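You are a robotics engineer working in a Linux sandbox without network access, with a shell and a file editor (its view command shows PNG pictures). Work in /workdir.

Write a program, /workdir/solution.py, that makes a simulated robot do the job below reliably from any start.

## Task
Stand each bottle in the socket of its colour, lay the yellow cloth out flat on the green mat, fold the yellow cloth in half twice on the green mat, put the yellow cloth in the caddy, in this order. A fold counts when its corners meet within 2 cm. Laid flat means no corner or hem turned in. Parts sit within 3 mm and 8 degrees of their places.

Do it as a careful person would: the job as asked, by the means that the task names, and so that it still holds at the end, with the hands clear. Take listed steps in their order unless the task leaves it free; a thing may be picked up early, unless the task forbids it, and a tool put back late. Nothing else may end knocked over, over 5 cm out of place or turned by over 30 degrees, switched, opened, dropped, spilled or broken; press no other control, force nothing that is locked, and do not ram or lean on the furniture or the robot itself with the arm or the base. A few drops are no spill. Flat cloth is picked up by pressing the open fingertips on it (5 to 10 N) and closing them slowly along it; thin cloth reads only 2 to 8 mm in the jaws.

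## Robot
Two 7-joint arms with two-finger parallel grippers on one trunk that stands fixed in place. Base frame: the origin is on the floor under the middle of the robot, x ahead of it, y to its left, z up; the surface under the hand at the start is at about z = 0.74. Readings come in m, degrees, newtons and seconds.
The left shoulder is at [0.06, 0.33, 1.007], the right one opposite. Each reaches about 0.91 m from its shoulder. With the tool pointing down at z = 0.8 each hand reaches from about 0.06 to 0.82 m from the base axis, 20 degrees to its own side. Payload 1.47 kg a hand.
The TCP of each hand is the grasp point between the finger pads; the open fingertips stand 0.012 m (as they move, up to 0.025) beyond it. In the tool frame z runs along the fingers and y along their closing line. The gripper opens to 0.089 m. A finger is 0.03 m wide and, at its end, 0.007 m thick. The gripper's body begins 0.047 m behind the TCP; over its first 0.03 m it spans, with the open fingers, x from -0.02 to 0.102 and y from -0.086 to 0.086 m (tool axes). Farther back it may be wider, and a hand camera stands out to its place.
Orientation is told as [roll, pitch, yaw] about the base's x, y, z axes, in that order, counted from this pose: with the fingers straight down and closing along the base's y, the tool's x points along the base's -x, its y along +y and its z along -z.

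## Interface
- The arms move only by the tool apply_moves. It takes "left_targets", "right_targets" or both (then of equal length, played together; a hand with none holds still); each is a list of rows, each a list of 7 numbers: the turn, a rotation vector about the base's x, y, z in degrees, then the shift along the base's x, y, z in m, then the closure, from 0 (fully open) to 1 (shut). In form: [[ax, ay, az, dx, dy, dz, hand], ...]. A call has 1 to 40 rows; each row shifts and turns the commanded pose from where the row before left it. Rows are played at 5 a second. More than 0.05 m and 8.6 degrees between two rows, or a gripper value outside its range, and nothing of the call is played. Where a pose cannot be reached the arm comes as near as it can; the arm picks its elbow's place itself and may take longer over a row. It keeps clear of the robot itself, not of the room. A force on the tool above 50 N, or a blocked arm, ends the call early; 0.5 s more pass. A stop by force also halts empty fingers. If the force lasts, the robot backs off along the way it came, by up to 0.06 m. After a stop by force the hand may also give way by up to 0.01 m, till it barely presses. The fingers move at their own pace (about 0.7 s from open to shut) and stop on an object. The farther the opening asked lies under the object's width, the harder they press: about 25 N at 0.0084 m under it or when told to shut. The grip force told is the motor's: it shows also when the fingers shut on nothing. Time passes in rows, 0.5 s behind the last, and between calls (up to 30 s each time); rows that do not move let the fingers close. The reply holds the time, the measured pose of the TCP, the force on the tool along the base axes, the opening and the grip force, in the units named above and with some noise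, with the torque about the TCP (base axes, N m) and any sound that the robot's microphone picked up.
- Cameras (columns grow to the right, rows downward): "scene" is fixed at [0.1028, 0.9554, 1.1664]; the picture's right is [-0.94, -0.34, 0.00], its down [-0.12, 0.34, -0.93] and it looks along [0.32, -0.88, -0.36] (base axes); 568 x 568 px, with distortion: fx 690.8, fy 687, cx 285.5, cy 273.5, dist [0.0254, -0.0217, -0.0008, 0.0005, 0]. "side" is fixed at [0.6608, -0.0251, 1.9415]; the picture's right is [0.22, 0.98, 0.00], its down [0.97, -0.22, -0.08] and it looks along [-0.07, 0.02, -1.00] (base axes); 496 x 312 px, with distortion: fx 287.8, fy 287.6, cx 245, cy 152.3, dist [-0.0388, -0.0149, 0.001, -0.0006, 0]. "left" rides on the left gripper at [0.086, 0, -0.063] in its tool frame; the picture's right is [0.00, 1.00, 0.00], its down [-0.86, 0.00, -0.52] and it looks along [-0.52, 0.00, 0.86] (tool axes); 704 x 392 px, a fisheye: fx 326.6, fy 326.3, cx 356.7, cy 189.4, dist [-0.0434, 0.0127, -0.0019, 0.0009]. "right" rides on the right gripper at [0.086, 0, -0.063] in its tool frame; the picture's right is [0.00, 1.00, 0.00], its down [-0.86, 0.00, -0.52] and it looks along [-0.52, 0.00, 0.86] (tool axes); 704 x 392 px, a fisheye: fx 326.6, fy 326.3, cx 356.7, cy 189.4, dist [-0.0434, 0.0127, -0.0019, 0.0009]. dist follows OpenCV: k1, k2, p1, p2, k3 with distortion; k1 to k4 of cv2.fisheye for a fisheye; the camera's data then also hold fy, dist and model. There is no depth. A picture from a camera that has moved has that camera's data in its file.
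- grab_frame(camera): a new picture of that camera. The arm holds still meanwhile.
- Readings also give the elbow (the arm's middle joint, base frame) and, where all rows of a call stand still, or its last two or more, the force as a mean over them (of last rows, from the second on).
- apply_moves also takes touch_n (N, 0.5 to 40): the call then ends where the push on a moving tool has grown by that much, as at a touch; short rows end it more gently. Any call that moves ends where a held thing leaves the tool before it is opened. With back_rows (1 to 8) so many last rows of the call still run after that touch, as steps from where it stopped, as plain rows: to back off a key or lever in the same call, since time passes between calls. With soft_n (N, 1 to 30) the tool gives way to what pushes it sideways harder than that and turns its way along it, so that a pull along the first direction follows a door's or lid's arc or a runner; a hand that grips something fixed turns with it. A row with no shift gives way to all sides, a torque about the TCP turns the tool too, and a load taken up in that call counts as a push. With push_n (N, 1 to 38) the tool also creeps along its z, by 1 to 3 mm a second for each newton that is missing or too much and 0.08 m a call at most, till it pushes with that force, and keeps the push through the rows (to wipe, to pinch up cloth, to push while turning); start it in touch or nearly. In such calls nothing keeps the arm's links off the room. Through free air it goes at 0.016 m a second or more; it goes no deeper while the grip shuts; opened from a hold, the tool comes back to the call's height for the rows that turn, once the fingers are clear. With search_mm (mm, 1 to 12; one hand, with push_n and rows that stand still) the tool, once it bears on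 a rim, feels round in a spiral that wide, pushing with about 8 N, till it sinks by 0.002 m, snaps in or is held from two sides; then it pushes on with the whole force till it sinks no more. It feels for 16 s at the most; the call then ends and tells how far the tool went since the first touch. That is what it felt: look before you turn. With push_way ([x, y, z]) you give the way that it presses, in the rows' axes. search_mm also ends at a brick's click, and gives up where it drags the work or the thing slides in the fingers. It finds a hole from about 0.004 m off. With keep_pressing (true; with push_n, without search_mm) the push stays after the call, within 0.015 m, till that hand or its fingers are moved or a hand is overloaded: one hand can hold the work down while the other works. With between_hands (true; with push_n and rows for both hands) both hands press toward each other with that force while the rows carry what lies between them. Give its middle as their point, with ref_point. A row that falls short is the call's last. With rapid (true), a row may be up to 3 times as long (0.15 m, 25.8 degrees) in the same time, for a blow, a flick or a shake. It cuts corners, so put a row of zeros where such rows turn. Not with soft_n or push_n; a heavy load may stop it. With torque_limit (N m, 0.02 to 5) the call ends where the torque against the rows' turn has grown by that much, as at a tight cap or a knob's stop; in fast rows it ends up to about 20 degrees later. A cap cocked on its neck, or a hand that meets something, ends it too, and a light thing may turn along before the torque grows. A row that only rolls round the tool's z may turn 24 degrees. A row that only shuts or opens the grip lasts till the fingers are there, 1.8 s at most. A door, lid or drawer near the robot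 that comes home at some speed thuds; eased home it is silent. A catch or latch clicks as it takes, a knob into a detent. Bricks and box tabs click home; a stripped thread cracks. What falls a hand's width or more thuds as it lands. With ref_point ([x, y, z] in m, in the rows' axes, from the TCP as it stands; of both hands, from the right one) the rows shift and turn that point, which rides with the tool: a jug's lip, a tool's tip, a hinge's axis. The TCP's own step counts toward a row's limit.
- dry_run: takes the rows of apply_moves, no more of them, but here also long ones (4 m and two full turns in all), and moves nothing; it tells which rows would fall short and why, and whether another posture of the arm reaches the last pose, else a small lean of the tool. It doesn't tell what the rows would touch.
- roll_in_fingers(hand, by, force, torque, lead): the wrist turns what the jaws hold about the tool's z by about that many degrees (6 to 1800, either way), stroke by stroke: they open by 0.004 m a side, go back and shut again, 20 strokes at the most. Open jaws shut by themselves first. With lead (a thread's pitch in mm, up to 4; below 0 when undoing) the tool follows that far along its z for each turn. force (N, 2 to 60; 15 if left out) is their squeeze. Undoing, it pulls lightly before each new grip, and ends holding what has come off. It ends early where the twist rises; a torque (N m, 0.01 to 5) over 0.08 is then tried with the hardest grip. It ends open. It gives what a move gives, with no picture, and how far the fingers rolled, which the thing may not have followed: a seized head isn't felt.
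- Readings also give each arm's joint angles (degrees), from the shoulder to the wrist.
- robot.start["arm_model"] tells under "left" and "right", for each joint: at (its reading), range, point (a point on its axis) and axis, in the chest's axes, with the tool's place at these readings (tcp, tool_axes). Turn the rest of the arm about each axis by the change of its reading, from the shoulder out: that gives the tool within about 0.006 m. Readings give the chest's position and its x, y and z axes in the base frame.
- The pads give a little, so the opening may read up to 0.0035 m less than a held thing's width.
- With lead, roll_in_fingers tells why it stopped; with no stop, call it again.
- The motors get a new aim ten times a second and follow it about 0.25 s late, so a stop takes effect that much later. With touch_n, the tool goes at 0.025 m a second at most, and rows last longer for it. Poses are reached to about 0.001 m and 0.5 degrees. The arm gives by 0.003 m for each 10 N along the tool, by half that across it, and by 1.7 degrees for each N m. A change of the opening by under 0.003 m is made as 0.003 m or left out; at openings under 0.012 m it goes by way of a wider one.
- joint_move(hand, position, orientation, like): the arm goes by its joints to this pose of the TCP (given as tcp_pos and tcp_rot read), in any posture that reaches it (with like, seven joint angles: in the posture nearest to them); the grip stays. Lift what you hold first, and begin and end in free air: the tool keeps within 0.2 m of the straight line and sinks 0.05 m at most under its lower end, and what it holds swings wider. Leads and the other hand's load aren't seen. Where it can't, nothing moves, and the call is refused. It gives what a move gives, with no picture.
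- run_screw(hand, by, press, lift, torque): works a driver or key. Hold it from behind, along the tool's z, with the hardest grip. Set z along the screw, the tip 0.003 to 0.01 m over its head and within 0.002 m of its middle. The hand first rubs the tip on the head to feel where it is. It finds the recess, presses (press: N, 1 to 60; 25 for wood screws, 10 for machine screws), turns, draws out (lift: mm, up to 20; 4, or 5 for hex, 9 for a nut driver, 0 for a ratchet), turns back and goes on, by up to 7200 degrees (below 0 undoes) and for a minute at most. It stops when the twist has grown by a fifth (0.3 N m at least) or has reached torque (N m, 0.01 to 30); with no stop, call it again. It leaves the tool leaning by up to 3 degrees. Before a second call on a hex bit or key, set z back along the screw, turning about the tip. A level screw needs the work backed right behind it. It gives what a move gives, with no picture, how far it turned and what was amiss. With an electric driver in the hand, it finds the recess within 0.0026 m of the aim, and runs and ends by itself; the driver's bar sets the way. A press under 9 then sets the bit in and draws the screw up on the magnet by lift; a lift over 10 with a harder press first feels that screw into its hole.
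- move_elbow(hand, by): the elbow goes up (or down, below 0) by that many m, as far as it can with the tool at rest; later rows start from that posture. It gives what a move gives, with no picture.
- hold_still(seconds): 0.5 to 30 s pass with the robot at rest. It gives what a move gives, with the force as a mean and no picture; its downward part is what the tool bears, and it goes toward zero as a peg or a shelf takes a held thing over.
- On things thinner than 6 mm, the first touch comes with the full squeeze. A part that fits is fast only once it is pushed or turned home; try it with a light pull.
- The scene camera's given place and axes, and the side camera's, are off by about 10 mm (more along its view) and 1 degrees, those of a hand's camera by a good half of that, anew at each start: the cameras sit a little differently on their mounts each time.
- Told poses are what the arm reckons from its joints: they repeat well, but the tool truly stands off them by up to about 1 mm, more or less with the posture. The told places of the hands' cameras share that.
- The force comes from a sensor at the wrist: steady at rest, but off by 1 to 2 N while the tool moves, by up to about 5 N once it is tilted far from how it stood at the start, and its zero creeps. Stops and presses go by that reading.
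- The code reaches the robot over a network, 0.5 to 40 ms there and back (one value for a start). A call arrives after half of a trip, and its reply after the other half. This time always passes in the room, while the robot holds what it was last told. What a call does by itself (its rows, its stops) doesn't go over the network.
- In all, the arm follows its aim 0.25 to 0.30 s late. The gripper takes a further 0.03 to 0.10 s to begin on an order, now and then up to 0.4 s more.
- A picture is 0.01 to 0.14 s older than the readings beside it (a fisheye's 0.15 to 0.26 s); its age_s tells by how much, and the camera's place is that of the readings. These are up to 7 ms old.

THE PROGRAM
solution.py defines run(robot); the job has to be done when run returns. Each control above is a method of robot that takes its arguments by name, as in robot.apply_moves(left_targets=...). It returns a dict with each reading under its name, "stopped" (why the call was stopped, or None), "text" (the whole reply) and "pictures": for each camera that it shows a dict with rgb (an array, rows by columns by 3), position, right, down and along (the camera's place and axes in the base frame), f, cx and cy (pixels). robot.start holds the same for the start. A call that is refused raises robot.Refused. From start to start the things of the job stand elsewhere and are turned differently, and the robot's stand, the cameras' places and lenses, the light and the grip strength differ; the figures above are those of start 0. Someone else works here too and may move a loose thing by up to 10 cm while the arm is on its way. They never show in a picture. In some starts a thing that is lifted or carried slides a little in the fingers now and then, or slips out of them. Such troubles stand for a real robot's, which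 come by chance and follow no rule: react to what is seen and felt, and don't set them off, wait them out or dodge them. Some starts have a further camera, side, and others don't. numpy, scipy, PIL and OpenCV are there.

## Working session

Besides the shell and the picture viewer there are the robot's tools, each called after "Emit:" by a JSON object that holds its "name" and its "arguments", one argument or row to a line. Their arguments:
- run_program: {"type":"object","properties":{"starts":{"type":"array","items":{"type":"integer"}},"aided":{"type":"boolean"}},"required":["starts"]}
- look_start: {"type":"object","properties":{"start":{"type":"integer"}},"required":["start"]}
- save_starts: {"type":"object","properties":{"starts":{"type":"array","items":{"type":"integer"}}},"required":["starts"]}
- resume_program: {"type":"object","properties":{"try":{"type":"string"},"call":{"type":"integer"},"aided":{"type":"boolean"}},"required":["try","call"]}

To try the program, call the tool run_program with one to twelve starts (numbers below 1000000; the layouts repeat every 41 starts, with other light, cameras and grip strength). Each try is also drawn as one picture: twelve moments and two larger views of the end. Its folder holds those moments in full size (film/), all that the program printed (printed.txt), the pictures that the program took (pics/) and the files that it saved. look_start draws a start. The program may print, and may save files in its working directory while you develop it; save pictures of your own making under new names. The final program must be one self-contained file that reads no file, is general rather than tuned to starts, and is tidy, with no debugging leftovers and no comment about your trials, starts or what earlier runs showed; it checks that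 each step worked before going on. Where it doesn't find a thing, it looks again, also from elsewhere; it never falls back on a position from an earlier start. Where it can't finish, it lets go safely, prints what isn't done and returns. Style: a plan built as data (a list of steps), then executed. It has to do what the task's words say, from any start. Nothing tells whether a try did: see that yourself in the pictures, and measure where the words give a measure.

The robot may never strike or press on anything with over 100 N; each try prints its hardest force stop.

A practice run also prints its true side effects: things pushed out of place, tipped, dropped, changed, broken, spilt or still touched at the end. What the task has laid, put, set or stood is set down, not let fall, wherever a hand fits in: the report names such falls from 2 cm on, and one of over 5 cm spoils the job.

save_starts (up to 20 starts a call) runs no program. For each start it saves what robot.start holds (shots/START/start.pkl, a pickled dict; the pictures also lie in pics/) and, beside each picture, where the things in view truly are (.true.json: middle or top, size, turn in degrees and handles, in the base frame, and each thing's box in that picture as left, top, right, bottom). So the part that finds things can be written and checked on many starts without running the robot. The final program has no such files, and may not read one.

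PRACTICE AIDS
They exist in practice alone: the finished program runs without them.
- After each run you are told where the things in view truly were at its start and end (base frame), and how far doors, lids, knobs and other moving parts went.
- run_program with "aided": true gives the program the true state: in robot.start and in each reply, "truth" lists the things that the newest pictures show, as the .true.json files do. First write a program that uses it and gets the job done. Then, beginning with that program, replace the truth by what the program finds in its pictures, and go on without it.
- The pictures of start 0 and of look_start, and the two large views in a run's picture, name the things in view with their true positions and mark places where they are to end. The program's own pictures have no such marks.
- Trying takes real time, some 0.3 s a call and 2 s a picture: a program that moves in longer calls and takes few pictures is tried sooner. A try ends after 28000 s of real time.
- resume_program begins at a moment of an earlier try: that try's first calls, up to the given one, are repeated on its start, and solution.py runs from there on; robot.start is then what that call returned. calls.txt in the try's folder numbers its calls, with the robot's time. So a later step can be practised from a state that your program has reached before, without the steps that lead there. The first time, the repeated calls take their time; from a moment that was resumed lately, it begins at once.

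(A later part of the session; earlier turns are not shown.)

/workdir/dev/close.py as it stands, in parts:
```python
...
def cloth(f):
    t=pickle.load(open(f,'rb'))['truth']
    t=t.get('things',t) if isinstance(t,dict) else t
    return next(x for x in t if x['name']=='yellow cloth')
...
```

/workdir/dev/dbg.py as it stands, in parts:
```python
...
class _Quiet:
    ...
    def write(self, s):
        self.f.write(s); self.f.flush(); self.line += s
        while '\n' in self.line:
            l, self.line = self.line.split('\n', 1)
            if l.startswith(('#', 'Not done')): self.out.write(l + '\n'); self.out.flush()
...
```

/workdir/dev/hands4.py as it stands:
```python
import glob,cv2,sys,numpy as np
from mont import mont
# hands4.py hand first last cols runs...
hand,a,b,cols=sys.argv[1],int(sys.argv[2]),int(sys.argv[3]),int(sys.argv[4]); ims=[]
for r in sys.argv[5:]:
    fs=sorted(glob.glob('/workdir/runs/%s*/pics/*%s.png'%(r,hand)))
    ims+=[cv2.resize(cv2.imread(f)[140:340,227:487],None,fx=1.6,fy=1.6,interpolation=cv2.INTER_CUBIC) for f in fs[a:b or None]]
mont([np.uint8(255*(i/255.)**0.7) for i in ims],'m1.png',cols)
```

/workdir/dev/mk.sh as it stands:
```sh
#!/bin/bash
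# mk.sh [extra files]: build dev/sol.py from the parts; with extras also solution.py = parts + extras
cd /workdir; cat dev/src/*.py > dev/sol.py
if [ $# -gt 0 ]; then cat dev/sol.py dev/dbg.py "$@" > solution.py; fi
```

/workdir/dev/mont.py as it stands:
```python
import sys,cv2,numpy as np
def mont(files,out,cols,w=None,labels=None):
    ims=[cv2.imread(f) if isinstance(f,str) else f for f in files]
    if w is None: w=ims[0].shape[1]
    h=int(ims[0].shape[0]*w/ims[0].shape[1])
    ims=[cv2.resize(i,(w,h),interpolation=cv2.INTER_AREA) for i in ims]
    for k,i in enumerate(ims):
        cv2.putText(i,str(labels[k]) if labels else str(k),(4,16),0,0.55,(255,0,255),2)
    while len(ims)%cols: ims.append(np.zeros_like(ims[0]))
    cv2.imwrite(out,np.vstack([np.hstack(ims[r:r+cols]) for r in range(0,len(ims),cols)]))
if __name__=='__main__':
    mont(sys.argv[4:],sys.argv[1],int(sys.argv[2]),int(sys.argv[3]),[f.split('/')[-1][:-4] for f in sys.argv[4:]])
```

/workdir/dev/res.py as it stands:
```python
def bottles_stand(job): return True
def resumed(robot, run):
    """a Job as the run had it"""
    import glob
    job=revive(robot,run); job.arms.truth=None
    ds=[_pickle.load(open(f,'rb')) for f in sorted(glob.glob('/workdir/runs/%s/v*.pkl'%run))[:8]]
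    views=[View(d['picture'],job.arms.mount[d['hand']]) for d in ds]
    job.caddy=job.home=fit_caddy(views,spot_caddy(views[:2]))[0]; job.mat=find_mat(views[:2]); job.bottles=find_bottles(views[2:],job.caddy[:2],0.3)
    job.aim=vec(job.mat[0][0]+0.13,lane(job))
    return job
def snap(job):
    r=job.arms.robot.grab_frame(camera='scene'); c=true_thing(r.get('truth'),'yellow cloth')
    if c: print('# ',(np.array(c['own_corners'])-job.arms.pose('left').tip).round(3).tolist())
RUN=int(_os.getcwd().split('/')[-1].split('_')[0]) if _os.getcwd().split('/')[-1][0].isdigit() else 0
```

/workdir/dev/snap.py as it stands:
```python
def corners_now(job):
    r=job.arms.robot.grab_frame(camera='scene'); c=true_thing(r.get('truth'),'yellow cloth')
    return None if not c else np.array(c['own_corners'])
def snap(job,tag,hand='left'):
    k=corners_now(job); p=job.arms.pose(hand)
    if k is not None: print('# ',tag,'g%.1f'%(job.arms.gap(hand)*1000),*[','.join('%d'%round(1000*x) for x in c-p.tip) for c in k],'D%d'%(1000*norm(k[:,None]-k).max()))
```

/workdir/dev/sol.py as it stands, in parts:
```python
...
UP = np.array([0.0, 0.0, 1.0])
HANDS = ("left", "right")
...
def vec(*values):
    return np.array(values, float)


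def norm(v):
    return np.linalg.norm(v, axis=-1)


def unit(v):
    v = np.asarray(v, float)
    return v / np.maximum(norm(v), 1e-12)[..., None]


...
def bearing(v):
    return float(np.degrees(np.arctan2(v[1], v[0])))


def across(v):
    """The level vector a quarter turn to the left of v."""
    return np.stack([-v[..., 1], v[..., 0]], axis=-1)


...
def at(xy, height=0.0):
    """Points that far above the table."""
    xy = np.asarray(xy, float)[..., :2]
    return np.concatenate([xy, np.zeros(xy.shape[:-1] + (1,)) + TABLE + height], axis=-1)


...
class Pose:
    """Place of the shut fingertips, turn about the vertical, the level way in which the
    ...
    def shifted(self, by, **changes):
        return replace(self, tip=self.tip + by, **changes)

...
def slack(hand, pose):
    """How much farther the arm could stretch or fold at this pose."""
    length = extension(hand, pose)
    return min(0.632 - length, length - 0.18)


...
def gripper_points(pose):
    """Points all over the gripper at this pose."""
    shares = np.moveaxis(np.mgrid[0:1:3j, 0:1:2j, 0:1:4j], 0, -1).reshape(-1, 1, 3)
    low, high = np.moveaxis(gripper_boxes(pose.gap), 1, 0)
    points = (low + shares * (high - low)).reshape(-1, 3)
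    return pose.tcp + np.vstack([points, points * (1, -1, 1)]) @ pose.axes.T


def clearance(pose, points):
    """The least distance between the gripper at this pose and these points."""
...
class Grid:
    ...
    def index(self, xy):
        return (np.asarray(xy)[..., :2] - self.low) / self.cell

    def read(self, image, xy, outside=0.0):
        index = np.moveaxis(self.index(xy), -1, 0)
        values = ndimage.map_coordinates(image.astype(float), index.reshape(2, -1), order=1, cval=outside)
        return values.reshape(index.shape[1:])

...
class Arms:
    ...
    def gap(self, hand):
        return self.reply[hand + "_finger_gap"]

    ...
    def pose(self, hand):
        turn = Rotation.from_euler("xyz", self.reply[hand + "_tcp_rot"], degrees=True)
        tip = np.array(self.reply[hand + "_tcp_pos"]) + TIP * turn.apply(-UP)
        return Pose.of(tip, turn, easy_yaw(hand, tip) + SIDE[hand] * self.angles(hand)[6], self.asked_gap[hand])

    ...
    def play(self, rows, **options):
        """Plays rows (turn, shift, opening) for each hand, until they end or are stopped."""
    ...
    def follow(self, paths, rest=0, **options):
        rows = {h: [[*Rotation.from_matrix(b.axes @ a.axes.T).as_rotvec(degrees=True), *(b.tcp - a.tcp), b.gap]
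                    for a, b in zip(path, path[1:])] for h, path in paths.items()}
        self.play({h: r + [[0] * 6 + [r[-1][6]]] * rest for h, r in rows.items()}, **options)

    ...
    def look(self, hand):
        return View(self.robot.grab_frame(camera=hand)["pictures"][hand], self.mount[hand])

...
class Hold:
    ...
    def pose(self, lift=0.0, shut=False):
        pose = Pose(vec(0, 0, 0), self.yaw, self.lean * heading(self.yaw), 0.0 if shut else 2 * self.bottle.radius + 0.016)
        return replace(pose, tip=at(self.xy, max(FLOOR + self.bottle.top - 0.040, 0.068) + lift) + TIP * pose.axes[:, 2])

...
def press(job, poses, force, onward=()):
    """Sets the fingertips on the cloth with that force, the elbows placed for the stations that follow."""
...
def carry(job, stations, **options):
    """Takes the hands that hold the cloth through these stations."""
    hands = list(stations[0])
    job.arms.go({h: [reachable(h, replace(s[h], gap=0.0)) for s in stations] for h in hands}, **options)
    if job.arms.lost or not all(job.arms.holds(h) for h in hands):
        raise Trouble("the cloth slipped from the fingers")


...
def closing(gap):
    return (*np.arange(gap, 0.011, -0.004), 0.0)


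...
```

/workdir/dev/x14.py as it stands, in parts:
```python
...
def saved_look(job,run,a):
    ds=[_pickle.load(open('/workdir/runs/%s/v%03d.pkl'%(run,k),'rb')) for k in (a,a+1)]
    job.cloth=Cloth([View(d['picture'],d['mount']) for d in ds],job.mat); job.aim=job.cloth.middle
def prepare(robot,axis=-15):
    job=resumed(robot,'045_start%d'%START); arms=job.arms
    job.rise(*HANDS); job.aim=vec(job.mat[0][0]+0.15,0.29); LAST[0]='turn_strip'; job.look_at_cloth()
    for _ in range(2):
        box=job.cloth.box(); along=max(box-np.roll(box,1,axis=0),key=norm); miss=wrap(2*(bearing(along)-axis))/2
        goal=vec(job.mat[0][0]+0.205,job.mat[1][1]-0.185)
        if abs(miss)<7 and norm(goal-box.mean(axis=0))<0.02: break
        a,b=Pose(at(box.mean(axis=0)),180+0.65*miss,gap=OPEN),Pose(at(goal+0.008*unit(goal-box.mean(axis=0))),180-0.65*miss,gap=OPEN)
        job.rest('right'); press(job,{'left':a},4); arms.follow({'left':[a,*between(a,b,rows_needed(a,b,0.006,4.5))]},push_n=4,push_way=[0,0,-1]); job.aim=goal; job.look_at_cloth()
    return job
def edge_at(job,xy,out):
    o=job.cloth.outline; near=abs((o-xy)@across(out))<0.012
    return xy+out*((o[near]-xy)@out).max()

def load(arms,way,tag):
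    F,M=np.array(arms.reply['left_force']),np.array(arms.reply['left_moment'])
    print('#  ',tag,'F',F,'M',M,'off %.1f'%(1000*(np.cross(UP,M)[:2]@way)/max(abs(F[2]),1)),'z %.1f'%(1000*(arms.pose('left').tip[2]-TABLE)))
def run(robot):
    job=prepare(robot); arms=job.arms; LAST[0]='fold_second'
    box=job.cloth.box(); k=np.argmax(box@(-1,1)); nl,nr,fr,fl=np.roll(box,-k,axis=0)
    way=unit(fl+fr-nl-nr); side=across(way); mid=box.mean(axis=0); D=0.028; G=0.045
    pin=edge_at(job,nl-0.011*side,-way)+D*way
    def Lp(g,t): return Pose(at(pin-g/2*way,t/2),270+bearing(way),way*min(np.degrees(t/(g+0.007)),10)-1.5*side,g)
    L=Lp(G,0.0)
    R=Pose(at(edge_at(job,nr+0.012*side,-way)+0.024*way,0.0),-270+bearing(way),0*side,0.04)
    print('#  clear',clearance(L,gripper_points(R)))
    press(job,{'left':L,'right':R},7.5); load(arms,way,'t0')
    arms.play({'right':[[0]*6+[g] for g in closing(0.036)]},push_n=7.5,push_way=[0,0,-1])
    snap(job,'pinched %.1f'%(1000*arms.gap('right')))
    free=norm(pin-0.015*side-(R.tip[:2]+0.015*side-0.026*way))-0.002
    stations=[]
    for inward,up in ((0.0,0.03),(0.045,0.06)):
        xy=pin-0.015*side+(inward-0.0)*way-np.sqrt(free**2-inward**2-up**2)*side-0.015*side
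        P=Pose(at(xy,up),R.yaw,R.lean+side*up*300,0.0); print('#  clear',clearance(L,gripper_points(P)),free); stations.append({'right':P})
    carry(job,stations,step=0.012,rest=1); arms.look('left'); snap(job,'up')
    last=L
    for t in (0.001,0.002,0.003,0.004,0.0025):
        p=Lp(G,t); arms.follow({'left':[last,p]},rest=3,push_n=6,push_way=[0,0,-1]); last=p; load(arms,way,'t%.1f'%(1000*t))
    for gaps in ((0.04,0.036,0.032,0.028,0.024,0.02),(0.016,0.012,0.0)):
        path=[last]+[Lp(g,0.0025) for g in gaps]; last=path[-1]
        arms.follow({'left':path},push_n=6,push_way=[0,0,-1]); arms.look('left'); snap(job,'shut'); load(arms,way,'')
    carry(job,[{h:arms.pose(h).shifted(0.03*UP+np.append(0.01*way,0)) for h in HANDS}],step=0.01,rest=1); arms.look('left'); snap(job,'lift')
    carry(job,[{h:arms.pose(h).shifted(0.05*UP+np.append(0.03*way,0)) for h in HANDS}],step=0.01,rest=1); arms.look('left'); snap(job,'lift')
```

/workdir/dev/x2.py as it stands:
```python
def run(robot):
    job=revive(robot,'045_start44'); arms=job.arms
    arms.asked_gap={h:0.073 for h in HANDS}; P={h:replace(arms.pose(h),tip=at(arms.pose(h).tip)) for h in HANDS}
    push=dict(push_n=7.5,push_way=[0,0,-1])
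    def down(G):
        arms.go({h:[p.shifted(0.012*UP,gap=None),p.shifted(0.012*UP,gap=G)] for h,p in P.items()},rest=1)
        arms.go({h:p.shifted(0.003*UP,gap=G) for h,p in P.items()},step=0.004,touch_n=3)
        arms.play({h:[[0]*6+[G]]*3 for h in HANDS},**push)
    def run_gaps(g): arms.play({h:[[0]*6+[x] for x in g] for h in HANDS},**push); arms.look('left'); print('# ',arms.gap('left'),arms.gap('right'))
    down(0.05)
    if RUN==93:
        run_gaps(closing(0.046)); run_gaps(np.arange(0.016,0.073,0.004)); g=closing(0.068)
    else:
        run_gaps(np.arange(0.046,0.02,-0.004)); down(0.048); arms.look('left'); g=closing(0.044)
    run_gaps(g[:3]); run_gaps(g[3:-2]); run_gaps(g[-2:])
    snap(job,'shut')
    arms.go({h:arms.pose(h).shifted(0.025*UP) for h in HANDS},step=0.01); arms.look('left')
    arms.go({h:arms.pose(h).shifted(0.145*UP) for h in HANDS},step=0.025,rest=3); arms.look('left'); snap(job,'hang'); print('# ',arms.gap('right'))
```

View /workdir/dev/m1.png

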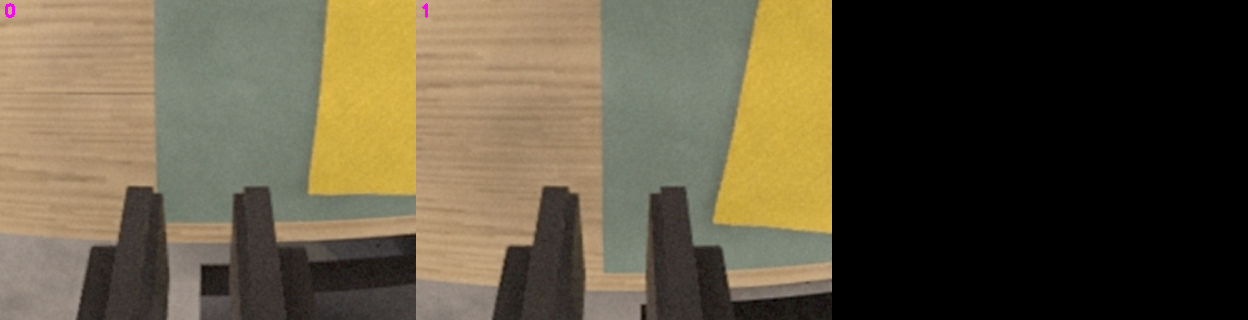

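```bash
cd /workdir; python3 - <<'EOF'
s=open('dev/x14.py').read()
s=s.replace("job=prepare(robot); arms=job.arms;","job=resumed(robot,'045_start44'); saved_look(job,'118_start44',3); arms=job.arms;")
s=s.replace("+0.024*way,0.0),-270+bearing(way),0*side,0.04)","+0.028*way,0.0),-270+bearing(way),0*side,0.05)").replace("closing(0.036)","closing(0.046)").replace("-0.026*way))-0.002","-0.028*way))-0.002")
open('dev/x14.py','w').write(s)
EOF
dev/mk.sh dev/rep.py dev/res.py dev/snap.py dev/x14.py
```

```text
(no output)
```

Emit:
{"name": "resume_program", "arguments": {
  "try": "118_start44",
  "call": 137,
  "aided": true
}}

```text
start 44: the program ran to its end; ended at 295 s after 34 calls; force stops 0; side effects: care cloth is still touched; picture: runs/119_start44/film.png
truly, at the start (base frame, m): bike wash bottle middle [0.318, -0.117, 0.803], turned -110.0 degrees; wet lube bottle middle [0.31, -0.039, 0.799], turned -97.0 degrees; chain cleaner bottle middle [0.32, 0.035, 0.798], turned -84.0 degrees; dry lube bottle middle [0.422, 0.037, 0.799], turned -70.0 degrees; frame polish bottle middle [0.415, -0.035, 0.794], turned -70.0 degrees; tyre sealant bottle middle [0.424, -0.115, 0.801], turned -70.0 degrees; yellow cloth middle [0.466, 0.319, 0.761], its own corners [[0.502, 0.196, 0.743], [0.498, 0.315, 0.741], [0.348, 0.428, 0.741], [0.551, 0.316, 0.746]], 30% lying open; green mat top [0.51, 0.125, 0.74], turned -90.0 degrees; caddy top [0.375, -0.041, 0.744], turned -90.0 degrees; folded red jersey middle [0.405, -0.375, 0.771], turned -89.0 degrees; folded red jersey middle [0.415, -0.371, 0.75], turned -91.0 degrees; care caddy middle [0.41, -0.075, 0.755], turned -90.0 degrees
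truly, at the end (base frame, m): bike wash bottle middle [0.318, -0.117, 0.803], turned -110.0 degrees; wet lube bottle middle [0.31, -0.039, 0.799], turned -97.0 degrees; chain cleaner bottle middle [0.32, 0.035, 0.798], turned -84.0 degrees; dry lube bottle middle [0.422, 0.037, 0.799], turned -70.0 degrees; tyre sealant bottle middle [0.424, -0.115, 0.801], turned -70.0 degrees; yellow cloth middle [0.443, 0.295, 0.787], its own corners [[0.334, 0.337, 0.823], [0.579, 0.329, 0.75], [0.582, 0.328, 0.749], [0.339, 0.357, 0.83]], 34% lying open; green mat top [0.51, 0.125, 0.74], turned -90.0 degrees; caddy top [0.375, -0.041, 0.744], turned -90.0 degrees; new bearing middle [0.538, 0.613, 0.762], turned -90.0 degrees; scrap tin middle [0.625, 0.575, 0.754], turned -90.0 degrees; care caddy middle [0.41, -0.075, 0.755], turned -90.0 degrees; red junior jersey middle [0.723, 0.349, 0.772], its own corners (two of the hem, then the upper outer ends) [[0.644, 0.345, 0.741], [0.716, 0.353, 0.741], [0.772, 0.251, 0.741], [0.668, 0.426, 0.741]], the middle of its top edge [0.807, 0.327, 0.745], 21% lying open; short black stem middle [0.73, 0.623, 0.778], turned 0.0 degrees
#  clear 0.013120497640060992
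#   t0 F [ 0.4 -0.7  6.3] M [ 0.01 -0.23 -0.01] off 35.5 z 0.3
#  pinched 6.3 g45.9 -3,10,3 295,-64,10 296,-62,9 0,8,1 D307
#  clear 0.02766148112758557 0.10459575440640785
#  clear 0.031656402264399336 0.10459575440640785
#  up g45.9 -1,6,9 286,-73,10 287,-72,9 -1,3,1 D298
#   t1.0 F [ 0.  -1.4  6. ] M [-0.08 -0.21 -0.01] off 36.9 z 0.1
#   t2.0 F [ 0.7 -1.5  5.6] M [-0.04 -0.05  0.  ] off 10.1 z 0.0
#   t3.0 F [-0.9  1.7  7.7] M [0.17 0.21 0.02] off -31.0 z -0.1
#   t4.0 F [-0.3  2.2  6.6] M [ 0.19  0.15 -0.04] off -27.8 z 0.1
#   t2.5 F [-0.4 -1.2  6.3] M [0.04 0.1  0.02] off -16.8 z -0.3
#  shut g20.4 -29,-16,21 271,-63,8 274,-64,7 -27,-18,8 D307
#    F [-1.7 -0.6  4. ] M [0.05 0.04 0.02] off -12.2 z 1.8
# pinched 1.1 from 20
#  shut g1.1 -29,-32,13 261,-61,9 264,-62,8 -16,-20,18 D294
#    F [ 0.2 -0.3  1.3] M [ 0.    0.02 -0.01] off -15.1 z 1.3
#  lift g0.7 -25,-45,2 250,-60,-22 253,-61,-23 -19,-26,10 D279
#  lift g0.7 -24,-46,2 221,-54,-71 224,-55,-72 -19,-26,9 D258
```

```bash
cd /workdir/dev; python3 hands4.py left 0 0 3 119
```

```text
(no output)
```

View /workdir/dev/m1.png

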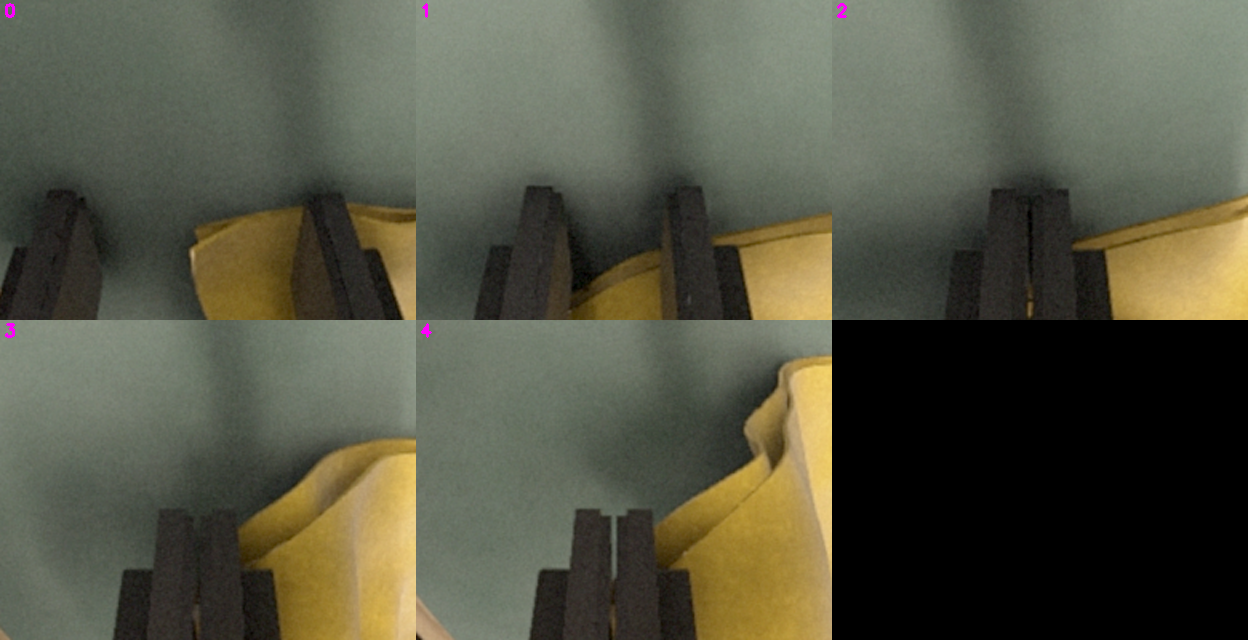

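```bash
cd /workdir; cat runs/110_start83/printed.txt runs/109_start44/printed.txt| cut -c1-200; cd dev; python3 - <<'EOF'
import glob,cv2,numpy as np
from mont import mont
ims=[]
for r in ('110','109'):
    fs=sorted(glob.glob('/workdir/runs/%s*/pics/*_left.png'%r)); print(fs)
    ims+=[cv2.imread(f)[0:392,100:704] for f in fs[3:6]]
mont(ims,'m1.png',3)
EOF
```

```text
# look 2 turn_strip A0.53 box 157 161 313 321 f8 s8 |0.51 z 8 9 9 1 d 4 8 xy 4 4 t182
# look 4 turn_strip A0.53 box 156 160 316 320 f7 s3 |0.52 z 8 8 9 1 d 4 8 xy 4 4 t203
#  clear 0.013347131635547911
#  clear [0.016, 0.031, 0.051, 0.059, 0.061, 0.066, 0.07] [[-12.0, -33.0]]
# pinched 3.2 4.5 from 52
#  shut g3.2 -1,1,5 236,147,8 239,151,8 0,3,2 D283
#  up 3.5 g2.0 -1,3,4 123,92,-118 127,96,-118 -8,-101,-112 D238
#  down g2.0 0,3,5 5,33,-3 8,36,-3 -30,-148,13 D188
# look 8 fold_second A0.28 box 158 163 164 173 f14 s7 |0.28 z 4 9 9 25 d 208 xy 207 t242
#  [[623.0, 386.0, 4.0], [604.0, 401.0, 9.0], [607.0, 405.0, 9.0], [543.0, 208.0, 25.0]]
# look 11 fold_second A0.28 box 159 164 164 172 f15 s11 |0.28 z 4 5 4 25 d 213 xy 212 t264
#  [[626.0, 401.0, 4.0], [606.0, 415.0, 5.0], [610.0, 418.0, 4.0], [543.0, 217.0, 25.0]]
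# look 2 turn_strip A0.52 box 156 157 315 317 f6 s0 |0.51 z 11 10 9 5 d 2 7 xy 2 3 t221
# look 4 turn_strip A0.53 box 156 159 315 318 f7 s1 |0.51 z 11 10 9 5 d 2 7 xy 2 3 t248
#  clear 0.0159720613088052
#  clear [0.02, 0.034, 0.055, 0.054, 0.047, 0.042, 0.043] [[-27.0, -22.0]]
# pinched 3.7 0.0 from 52
#  shut g3.7 -3,4,25 279,-2,9 280,0,8 1,2,0 D283
Traceback (most recent call last):
  File "solution.py", line 1851, in run
    fold_end(job,0.045,35); job.look_at_cloth(); final(job)
    ~~~~~~~~^^^^^^^^^^^^^^
  File "solution.py", line 1843, in fold_end
    carry(job,st[:3],step=0.015); snap(job,'up %.1f'%(1000*arms.gap('right'))); carry(job,st[3:],step=0.015); snap(job,'down'); arms.look('left')
    ~~~~~^^^^^^^^^^^^^^^^^^^^^^^
  File "solution.py", line 1248, in carry
    raise Trouble("the cloth slipped from the fingers")
<run_path>.Trouble: the cloth slipped from the fingers
['/workdir/runs/110_start83/pics/116_left.png', '/workdir/runs/110_start83/pics/131_left.png', '/workdir/runs/110_start83/pics/142_left.png', '/workdir/runs/110_start83/pics/147_left.png', '/workdir/runs/110_start83/pics/160_left.png', '/workdir/runs/110_start83/pics/172_left.png', '/workdir/runs/110_start83/pics/176_left.png']
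['/workdir/runs/109_start44/pics/150_left.png', '/workdir/runs/109_start44/pics/170_left.png', '/workdir/runs/109_start44/pics/186_left.png']
```

View /workdir/dev/m1.png

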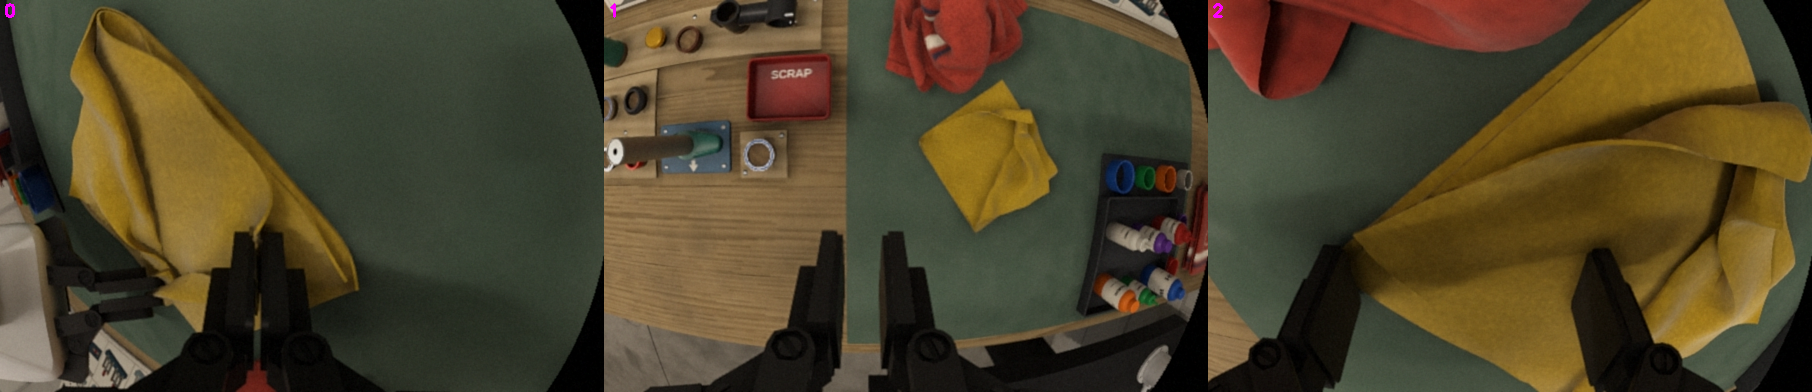

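```bash
cd /workdir; python3 - <<'EOF'
s=open('dev/x14.py').read()
i=s.index('def run(robot)')
s=s[:i]+'''def grip_end(job,D,T,inset):
    arms=job.arms
    box=job.cloth.box(); k=np.argmax(box@(-1,1)); nl,nr,fr,fl=np.roll(box,-k,axis=0)
    way=unit(fl+fr-nl-nr); side=across(way); G=D+0.014
    pin=edge_at(job,nl-inset*side,-way)+D*way
    def Lp(g,t): return Pose(at(pin-g/2*way,t/2),270+bearing(way),way*min(np.degrees(t/(g+0.007)),10)-0.0*side,g)
    L=Lp(G,T)
    R=Pose(at(edge_at(job,nr+0.012*side,-way)+0.028*way,0.0),-270+bearing(way),0*side,0.05)
    print('#  clear',clearance(L,gripper_points(R)),slack('left',L))
    press(job,{'left':L,'right':R},7.5); load(arms,way,'t0')
    arms.play({'right':[[0]*6+[g] for g in closing(0.046)]},push_n=7.5,push_way=[0,0,-1])
    free=norm(pin-0.015*side-(R.tip[:2]+0.015*side-0.028*way))-0.006
    stations=[]
    for inward,up in ((0.0,0.03),(0.045,0.06)):
        xy=pin-0.015*side+inward*way-np.sqrt(free**2-inward**2-up**2)*side-0.015*side
        stations.append({'right':Pose(at(xy,up),R.yaw,R.lean+side*up*300,0.0)})
    carry(job,stations,step=0.012,rest=1); arms.look('left'); snap(job,'up %.1f'%(1000*arms.gap('right'))); load(arms,way,'')
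    last=L
    for gaps in (np.arange(G-0.004,0.019,-0.004),(0.016,0.012,0.0)):
        path=[last]+[Lp(g,T) for g in gaps]; last=path[-1]
        arms.follow({'left':path},push_n=7,push_way=[0,0,-1]); arms.look('left'); snap(job,'shut'); load(arms,way,'')
    return way
def run(robot):
    job=resumed(robot,'045_start44'); saved_look(job,'118_start44',3); arms=job.arms; LAST[0]='fold_second'
    way=grip_end(job,*{120:(0.034,0.0016,0.015),121:(0.028,0.0016,0.015)}[RUN])
    carry(job,[{h:arms.pose(h).shifted(0.03*UP+np.append(0.01*way,0)) for h in HANDS}],step=0.01,rest=1); arms.look('left'); snap(job,'lift')
    carry(job,[{h:arms.pose(h).shifted(0.05*UP+np.append(0.03*way,0)) for h in HANDS}],step=0.01,rest=1); arms.look('left'); snap(job,'lift')
'''
open('dev/x14.py','w').write(s)
EOF
dev/mk.sh dev/rep.py dev/res.py dev/snap.py dev/x14.py
```

```text
(no output)
```

Emit:
{"name": "resume_program", "arguments": {
  "try": "118_start44",
  "call": 137,
  "aided": true
}}

```text
start 44: the program crashed; ended at 280 s after 18 calls; force stops 0; side effects: care cloth is still touched; picture: runs/120_start44/film.png
truly, at the start (base frame, m): bike wash bottle middle [0.318, -0.117, 0.803], turned -110.0 degrees; wet lube bottle middle [0.31, -0.039, 0.799], turned -97.0 degrees; chain cleaner bottle middle [0.32, 0.035, 0.798], turned -84.0 degrees; dry lube bottle middle [0.422, 0.037, 0.799], turned -70.0 degrees; frame polish bottle middle [0.415, -0.035, 0.794], turned -70.0 degrees; tyre sealant bottle middle [0.424, -0.115, 0.801], turned -70.0 degrees; yellow cloth middle [0.466, 0.319, 0.761], its own corners [[0.502, 0.196, 0.743], [0.498, 0.315, 0.741], [0.348, 0.428, 0.741], [0.551, 0.316, 0.746]], 30% lying open; green mat top [0.51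, 0.125, 0.74], turned -90.0 degrees; caddy top [0.375, -0.041, 0.744], turned -90.0 degrees; folded red jersey middle [0.405, -0.375, 0.771], turned -89.0 degrees; folded red jersey middle [0.415, -0.371, 0.75], turned -91.0 degrees; care caddy middle [0.41, -0.075, 0.755], turned -90.0 degrees
truly, at the end (base frame, m): bike wash bottle middle [0.318, -0.117, 0.803], turned -110.0 degrees; wet lube bottle middle [0.31, -0.039, 0.799], turned -97.0 degrees; chain cleaner bottle middle [0.32, 0.035, 0.798], turned -84.0 degrees; dry lube bottle middle [0.422, 0.037, 0.799], turned -70.0 degrees; frame polish bottle middle [0.415, -0.035, 0.794], turned -70.0 degrees; tyre sealant bottle middle [0.424, -0.115, 0.801], turned -70.0 degrees; yellow cloth middle [0.433, 0.301, 0.75], its own corners [[0.322, 0.396, 0.766], [0.59, 0.328, 0.75], [0.591, 0.329, 0.749], [0.319, 0.392, 0.755]], 41% lying open; green mat top [0.51, 0.125, 0.74], turned -90.0 degrees; caddy top [0.375, -0.041, 0.744], turned -90.0 degrees; new bearing middle [0.538, 0.613, 0.762], turned -90.0 degrees; scrap tin middle [0.625, 0.575, 0.754], turned -90.0 degrees; care caddy middle [0.41, -0.075, 0.755], turned -90.0 degrees; red junior jersey middle [0.723, 0.349, 0.772], its own corners (two of the hem, then the upper outer ends) [[0.644, 0.345, 0.741], [0.716, 0.353, 0.741], [0.772, 0.251, 0.741], [0.668, 0.426, 0.741]], the middle of its top edge [0.807, 0.327, 0.745], 21% lying open
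#  clear 0.006175935773358718 -0.01570808282647268
#   t0 F [0.1 0.2 7.3] M [-0.06 -0.17 -0.06] off 24.4 z -0.8
#  up 4.1 g49.2 -2,12,17 289,-61,11 290,-60,10 -1,8,9 D300
#    F [ 0.6 -2.3  8.2] M [-0.12 -0.26 -0.02] off 33.9 z -0.8
#  shut g19.2 -7,14,17 275,-58,8 276,-57,7 -7,8,9 D291
#    F [-0.1 -1.8  8.4] M [-0.11 -0.1   0.  ] off 14.2 z 1.8
Traceback (most recent call last):
  File "solution.py", line 1864, in run
    way=grip_end(job,*{120:(0.034,0.0016,0.015),121:(0.028,0.0016,0.015)}[RUN])
  File "solution.py", line 1860, in grip_end
    arms.follow({'left':path},push_n=7,push_way=[0,0,-1]); arms.look('left'); snap(job,'shut'); load(arms,way,'')
    ~~~~~~~~~~~^^^^^^^^^^^^^^^^^^^^^^^^^^^^^^^^^^^^^^^^^^
  File "solution.py", line 1790, in _fol
    _follow(self,paths,rest,**o)
    ~~~~~~~^^^^^^^^^^^^^^^^^^^^^
  File "solution.py", line 434, in follow
    self.play({h: r + [[0] * 6 + [r[-1][6]]] * rest for h, r in rows.items()}, **options)
    ~~~~~~~~~^^^^^^^^^^^^^^^^^^^^^^^^^^^^^^^^^^^^^^^^^^^^^^^^^^^^^^^^^^^^^^^^^^^^^^^^^^^^
  File "solution.py", line 1689, in _log_play
    _play(self, rows, **options)
    ~~~~~^^^^^^^^^^^^^^^^^^^^^^^
  File "solution.py", line 419, in play
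    raise Trouble("an arm fell short of its way")
<run_path>.Trouble: an arm fell short of its way
```

Emit:
{"name": "resume_program", "arguments": {
  "try": "118_start44",
  "call": 137,
  "aided": true
}}

```text
start 44: the program crashed; ended at 263 s after 9 calls; force stops 0; side effects: none; picture: runs/121_start44/film.png
truly, at the start (base frame, m): bike wash bottle middle [0.318, -0.117, 0.803], turned -110.0 degrees; wet lube bottle middle [0.31, -0.039, 0.799], turned -97.0 degrees; chain cleaner bottle middle [0.32, 0.035, 0.798], turned -84.0 degrees; dry lube bottle middle [0.422, 0.037, 0.799], turned -70.0 degrees; frame polish bottle middle [0.415, -0.035, 0.794], turned -70.0 degrees; tyre sealant bottle middle [0.424, -0.115, 0.801], turned -70.0 degrees; yellow cloth middle [0.466, 0.319, 0.761], its own corners [[0.502, 0.196, 0.743], [0.498, 0.315, 0.741], [0.348, 0.428, 0.741], [0.551, 0.316, 0.746]], 30% lying open; green mat top [0.51, 0.125, 0.74], turned -90.0 degrees; caddy top [0.375, -0.041, 0.744], turned -90.0 degrees; folded red jersey middle [0.405, -0.375, 0.771], turned -89.0 degrees; folded red jersey middle [0.415, -0.371, 0.75], turned -91.0 degrees; care caddy middle [0.41, -0.075, 0.755], turned -90.0 degrees
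truly, at the end (base frame, m): bike wash bottle middle [0.318, -0.117, 0.803], turned -110.0 degrees; wet lube bottle middle [0.31, -0.039, 0.799], turned -97.0 degrees; chain cleaner bottle middle [0.32, 0.035, 0.798], turned -84.0 degrees; dry lube bottle middle [0.422, 0.037, 0.799], turned -70.0 degrees; frame polish bottle middle [0.415, -0.035, 0.794], turned -70.0 degrees; tyre sealant bottle middle [0.424, -0.115, 0.801], turned -70.0 degrees; yellow cloth middle [0.437, 0.301, 0.742], its own corners [[0.297, 0.403, 0.75], [0.603, 0.339, 0.75], [0.603, 0.34, 0.749], [0.299, 0.402, 0.744]], 51% lying open; green mat top [0.51, 0.125, 0.74], turned -90.0 degrees; caddy top [0.375, -0.041, 0.744], turned -90.0 degrees; new bearing middle [0.538, 0.613, 0.762], turned -90.0 degrees; care caddy middle [0.41, -0.075, 0.755], turned -90.0 degrees; scrap tin middle [0.625, 0.575, 0.754], turned -90.0 degrees; red junior jersey middle [0.723, 0.349, 0.772], its own corners (two of the hem, then the upper outer ends) [[0.644, 0.345, 0.741], [0.716, 0.353, 0.741], [0.772, 0.251, 0.741], [0.668, 0.426, 0.741]], the middle of its top edge [0.807, 0.327, 0.745], 21% lying open
#  clear 0.006175935773358787 -0.019272957472831198
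Traceback (most recent call last):
  File "solution.py", line 1864, in run
    way=grip_end(job,*{120:(0.034,0.0016,0.015),121:(0.028,0.0016,0.015)}[RUN])
  File "solution.py", line 1849, in grip_end
    press(job,{'left':L,'right':R},7.5); load(arms,way,'t0')
    ~~~~~^^^^^^^^^^^^^^^^^^^^^^^^^^^^^^
  File "solution.py", line 1229, in press
    arms.go({h: p.shifted(0.003 * UP) for h, p in poses.items()}, step=0.004, touch_n=3)
    ~~~~~~~^^^^^^^^^^^^^^^^^^^^^^^^^^^^^^^^^^^^^^^^^^^^^^^^^^^^^^^^^^^^^^^^^^^^^^^^^^^^^
  File "solution.py", line 438, in go
    self.follow(self.paths(ways, step, turn), **options)
    ~~~~~~~~~~~^^^^^^^^^^^^^^^^^^^^^^^^^^^^^^^^^^^^^^^^^
  File "solution.py", line 1790, in _fol
    _follow(self,paths,rest,**o)
    ~~~~~~~^^^^^^^^^^^^^^^^^^^^^
  File "solution.py", line 434, in follow
    self.play({h: r + [[0] * 6 + [r[-1][6]]] * rest for h, r in rows.items()}, **options)
    ~~~~~~~~~^^^^^^^^^^^^^^^^^^^^^^^^^^^^^^^^^^^^^^^^^^^^^^^^^^^^^^^^^^^^^^^^^^^^^^^^^^^^
  File "solution.py", line 1689, in _log_play
    _play(self, rows, **options)
    ~~~~~^^^^^^^^^^^^^^^^^^^^^^^
  File "solution.py", line 419, in play
    raise Trouble("an arm fell short of its way")
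<run_path>.Trouble: an arm fell short of its way
```

```bash
cd /workdir/dev; sed -i 's/\[140:340,227:487\],None,fx=1.6,fy=1.6/[175:355,257:457],None,fx=1.7,fy=1.7/' hands4.py; python3 hands4.py left 0 0 5 120 121
```

```text
(no output)
```

View /workdir/dev/m1.png

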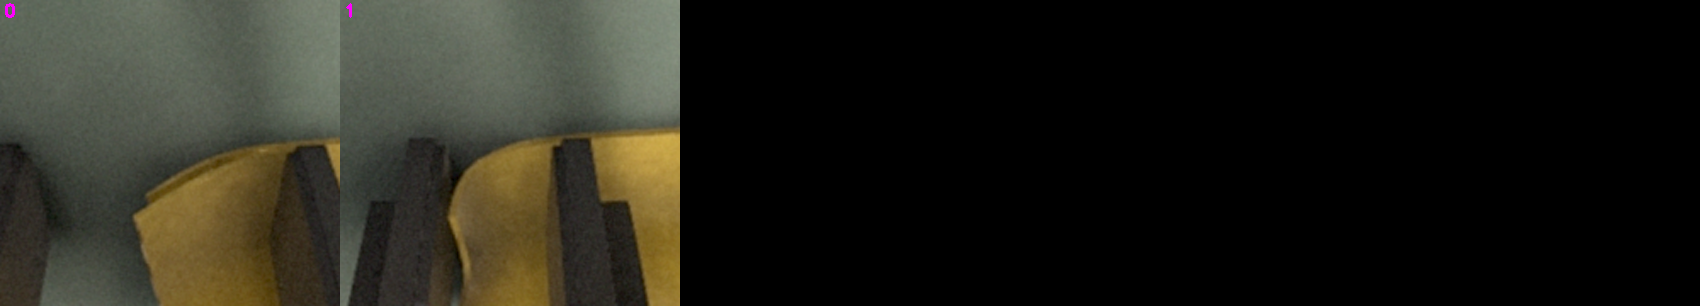

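```bash
cd /workdir; python3 - <<'EOF'
s=open('dev/x14.py').read()
s=s.replace("goal=vec(job.mat[0][0]+0.205,job.mat[1][1]-0.185)","goal=vec(job.mat[0][0]+0.222,job.mat[1][1]-0.17)").replace("def prepare(robot,axis=-15)","def prepare(robot,axis=-18)")
s=s.replace("way*min(np.degrees(t/(g+0.007)),10)-0.0*side","way*np.degrees(t/(G+0.007))-2*side")
s=s.replace("job=resumed(robot,'045_start44'); saved_look(job,'118_start44',3); arms=job.arms; LAST[0]='fold_second'\n    way=grip_end(job,*{120:(0.034,0.0016,0.015),121:(0.028,0.0016,0.015)}[RUN])","job=prepare(robot); arms=job.arms; LAST[0]='fold_second'\n    way=grip_end(job,0.034,0.0016,0.015)")
s=s.replace("-270+bearing(way),0*side,0.05)","-270+bearing(way),1*side,0.05)")
open('dev/x14.py','w').write(s)
EOF
cat >> dev/x14.py <<'EOF'
_run14=run
def run(robot):
    try: _run14(robot)
    except Trouble as e: print('# TROUBLE',e, open('log.txt').read().split('\n')[-2][-150:])
EOF
dev/mk.sh dev/rep.py dev/res.py dev/snap.py dev/x14.py
```

```text
(no output)
```

Emit:
{"name": "resume_program", "arguments": {
  "try": "118_start44",
  "call": 137,
  "aided": true
}}

```text
start 44: the program ran to its end; ended at 304 s after 40 calls; force stops 0; side effects: care cloth is still touched; picture: runs/122_start44/film.png
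truly, at the start (base frame, m): bike wash bottle middle [0.318, -0.117, 0.803], turned -110.0 degrees; wet lube bottle middle [0.31, -0.039, 0.799], turned -97.0 degrees; chain cleaner bottle middle [0.32, 0.035, 0.798], turned -84.0 degrees; dry lube bottle middle [0.422, 0.037, 0.799], turned -70.0 degrees; frame polish bottle middle [0.415, -0.035, 0.794], turned -70.0 degrees; tyre sealant bottle middle [0.424, -0.115, 0.801], turned -70.0 degrees; yellow cloth middle [0.466, 0.319, 0.761], its own corners [[0.502, 0.196, 0.743], [0.498, 0.315, 0.741], [0.348, 0.428, 0.741], [0.551, 0.316, 0.746]], 30% lying open; green mat top [0.51, 0.125, 0.74], turned -90.0 degrees; caddy top [0.375, -0.041, 0.744], turned -90.0 degrees; folded red jersey middle [0.405, -0.375, 0.771], turned -89.0 degrees; folded red jersey middle [0.415, -0.371, 0.75], turned -91.0 degrees; care caddy middle [0.41, -0.075, 0.755], turned -90.0 degrees
truly, at the end (base frame, m): bike wash bottle middle [0.318, -0.117, 0.803], turned -110.0 degrees; wet lube bottle middle [0.31, -0.039, 0.799], turned -97.0 degrees; chain cleaner bottle middle [0.32, 0.035, 0.798], turned -84.0 degrees; dry lube bottle middle [0.422, 0.037, 0.799], turned -70.0 degrees; frame polish bottle middle [0.415, -0.035, 0.794], turned -70.0 degrees; tyre sealant bottle middle [0.424, -0.115, 0.801], turned -70.0 degrees; yellow cloth middle [0.467, 0.315, 0.784], its own corners [[0.389, 0.406, 0.842], [0.61, 0.329, 0.75], [0.61, 0.33, 0.749], [0.387, 0.404, 0.833]], 33% lying open; green mat top [0.51, 0.125, 0.74], turned -90.0 degrees; caddy top [0.375, -0.041, 0.744], turned -90.0 degrees; scrap tin middle [0.625, 0.575, 0.754], turned -90.0 degrees; red junior jersey middle [0.723, 0.349, 0.772], its own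 corners (two of the hem, then the upper outer ends) [[0.644, 0.345, 0.741], [0.716, 0.353, 0.741], [0.772, 0.251, 0.741], [0.668, 0.426, 0.741]], the middle of its top edge [0.807, 0.327, 0.745], 21% lying open; care caddy middle [0.41, -0.075, 0.755], turned -90.0 degrees; short black stem middle [0.73, 0.623, 0.778], turned 0.0 degrees
# look 2 turn_strip A0.52 box 157 159 308 319 f8 s3 |0.51 z 10 10 9 4 d 1 6 xy 1 2 t249
# look 4 turn_strip A0.52 box 157 159 307 320 f7 s1 |0.51 z 10 10 9 4 d 2 7 xy 1 4 t269
#  clear 0.011480003720330267 0.023490658649426094
#   t0 F [-1.7 -2.5  8.3] M [ 0.07 -0.04  0.04] off 2.3 z -0.4
#  up 4.4 g48.1 4,6,19 283,-91,10 284,-89,9 -1,-1,9 D298
#    F [ 0.2 -3.2 10. ] M [-0.06 -0.1  -0.02] off 11.3 z -0.1
#  shut g19.2 -7,8,17 270,-87,8 271,-85,7 -9,0,6 D293
#    F [ 0.9 -2.6  6.9] M [-0.16 -0.06  0.  ] off 14.8 z 2.4
# pinched 3.7 from 20
#  shut g3.7 2,5,19 261,-84,7 262,-82,6 -2,-2,11 D275
#    F [ 0.1 -3.8  7.4] M [-0.11 -0.05  0.03] off 10.6 z 2.5
#  lift g3.3 1,6,21 251,-81,-22 251,-79,-23 -1,4,11 D268
#  lift g3.3 2,6,21 223,-71,-71 223,-70,-72 0,4,12 D251
```

```bash
cd /workdir/dev; python3 hands4.py left -5 0 5 122; grep -n "grab_frame" ../runs/122_start44/calls.txt | sed -n '/^1[3-6]/p' | head -8
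```

```text
14:14 25.0 s grab_frame
136:136 243.5 s grab_frame
137:137 243.6 s grab_frame
139:139 249.7 s grab_frame
140:140 249.8 s grab_frame
151:151 269.1 s grab_frame
152:152 269.2 s grab_frame
164:164 296.3 s grab_frame
```

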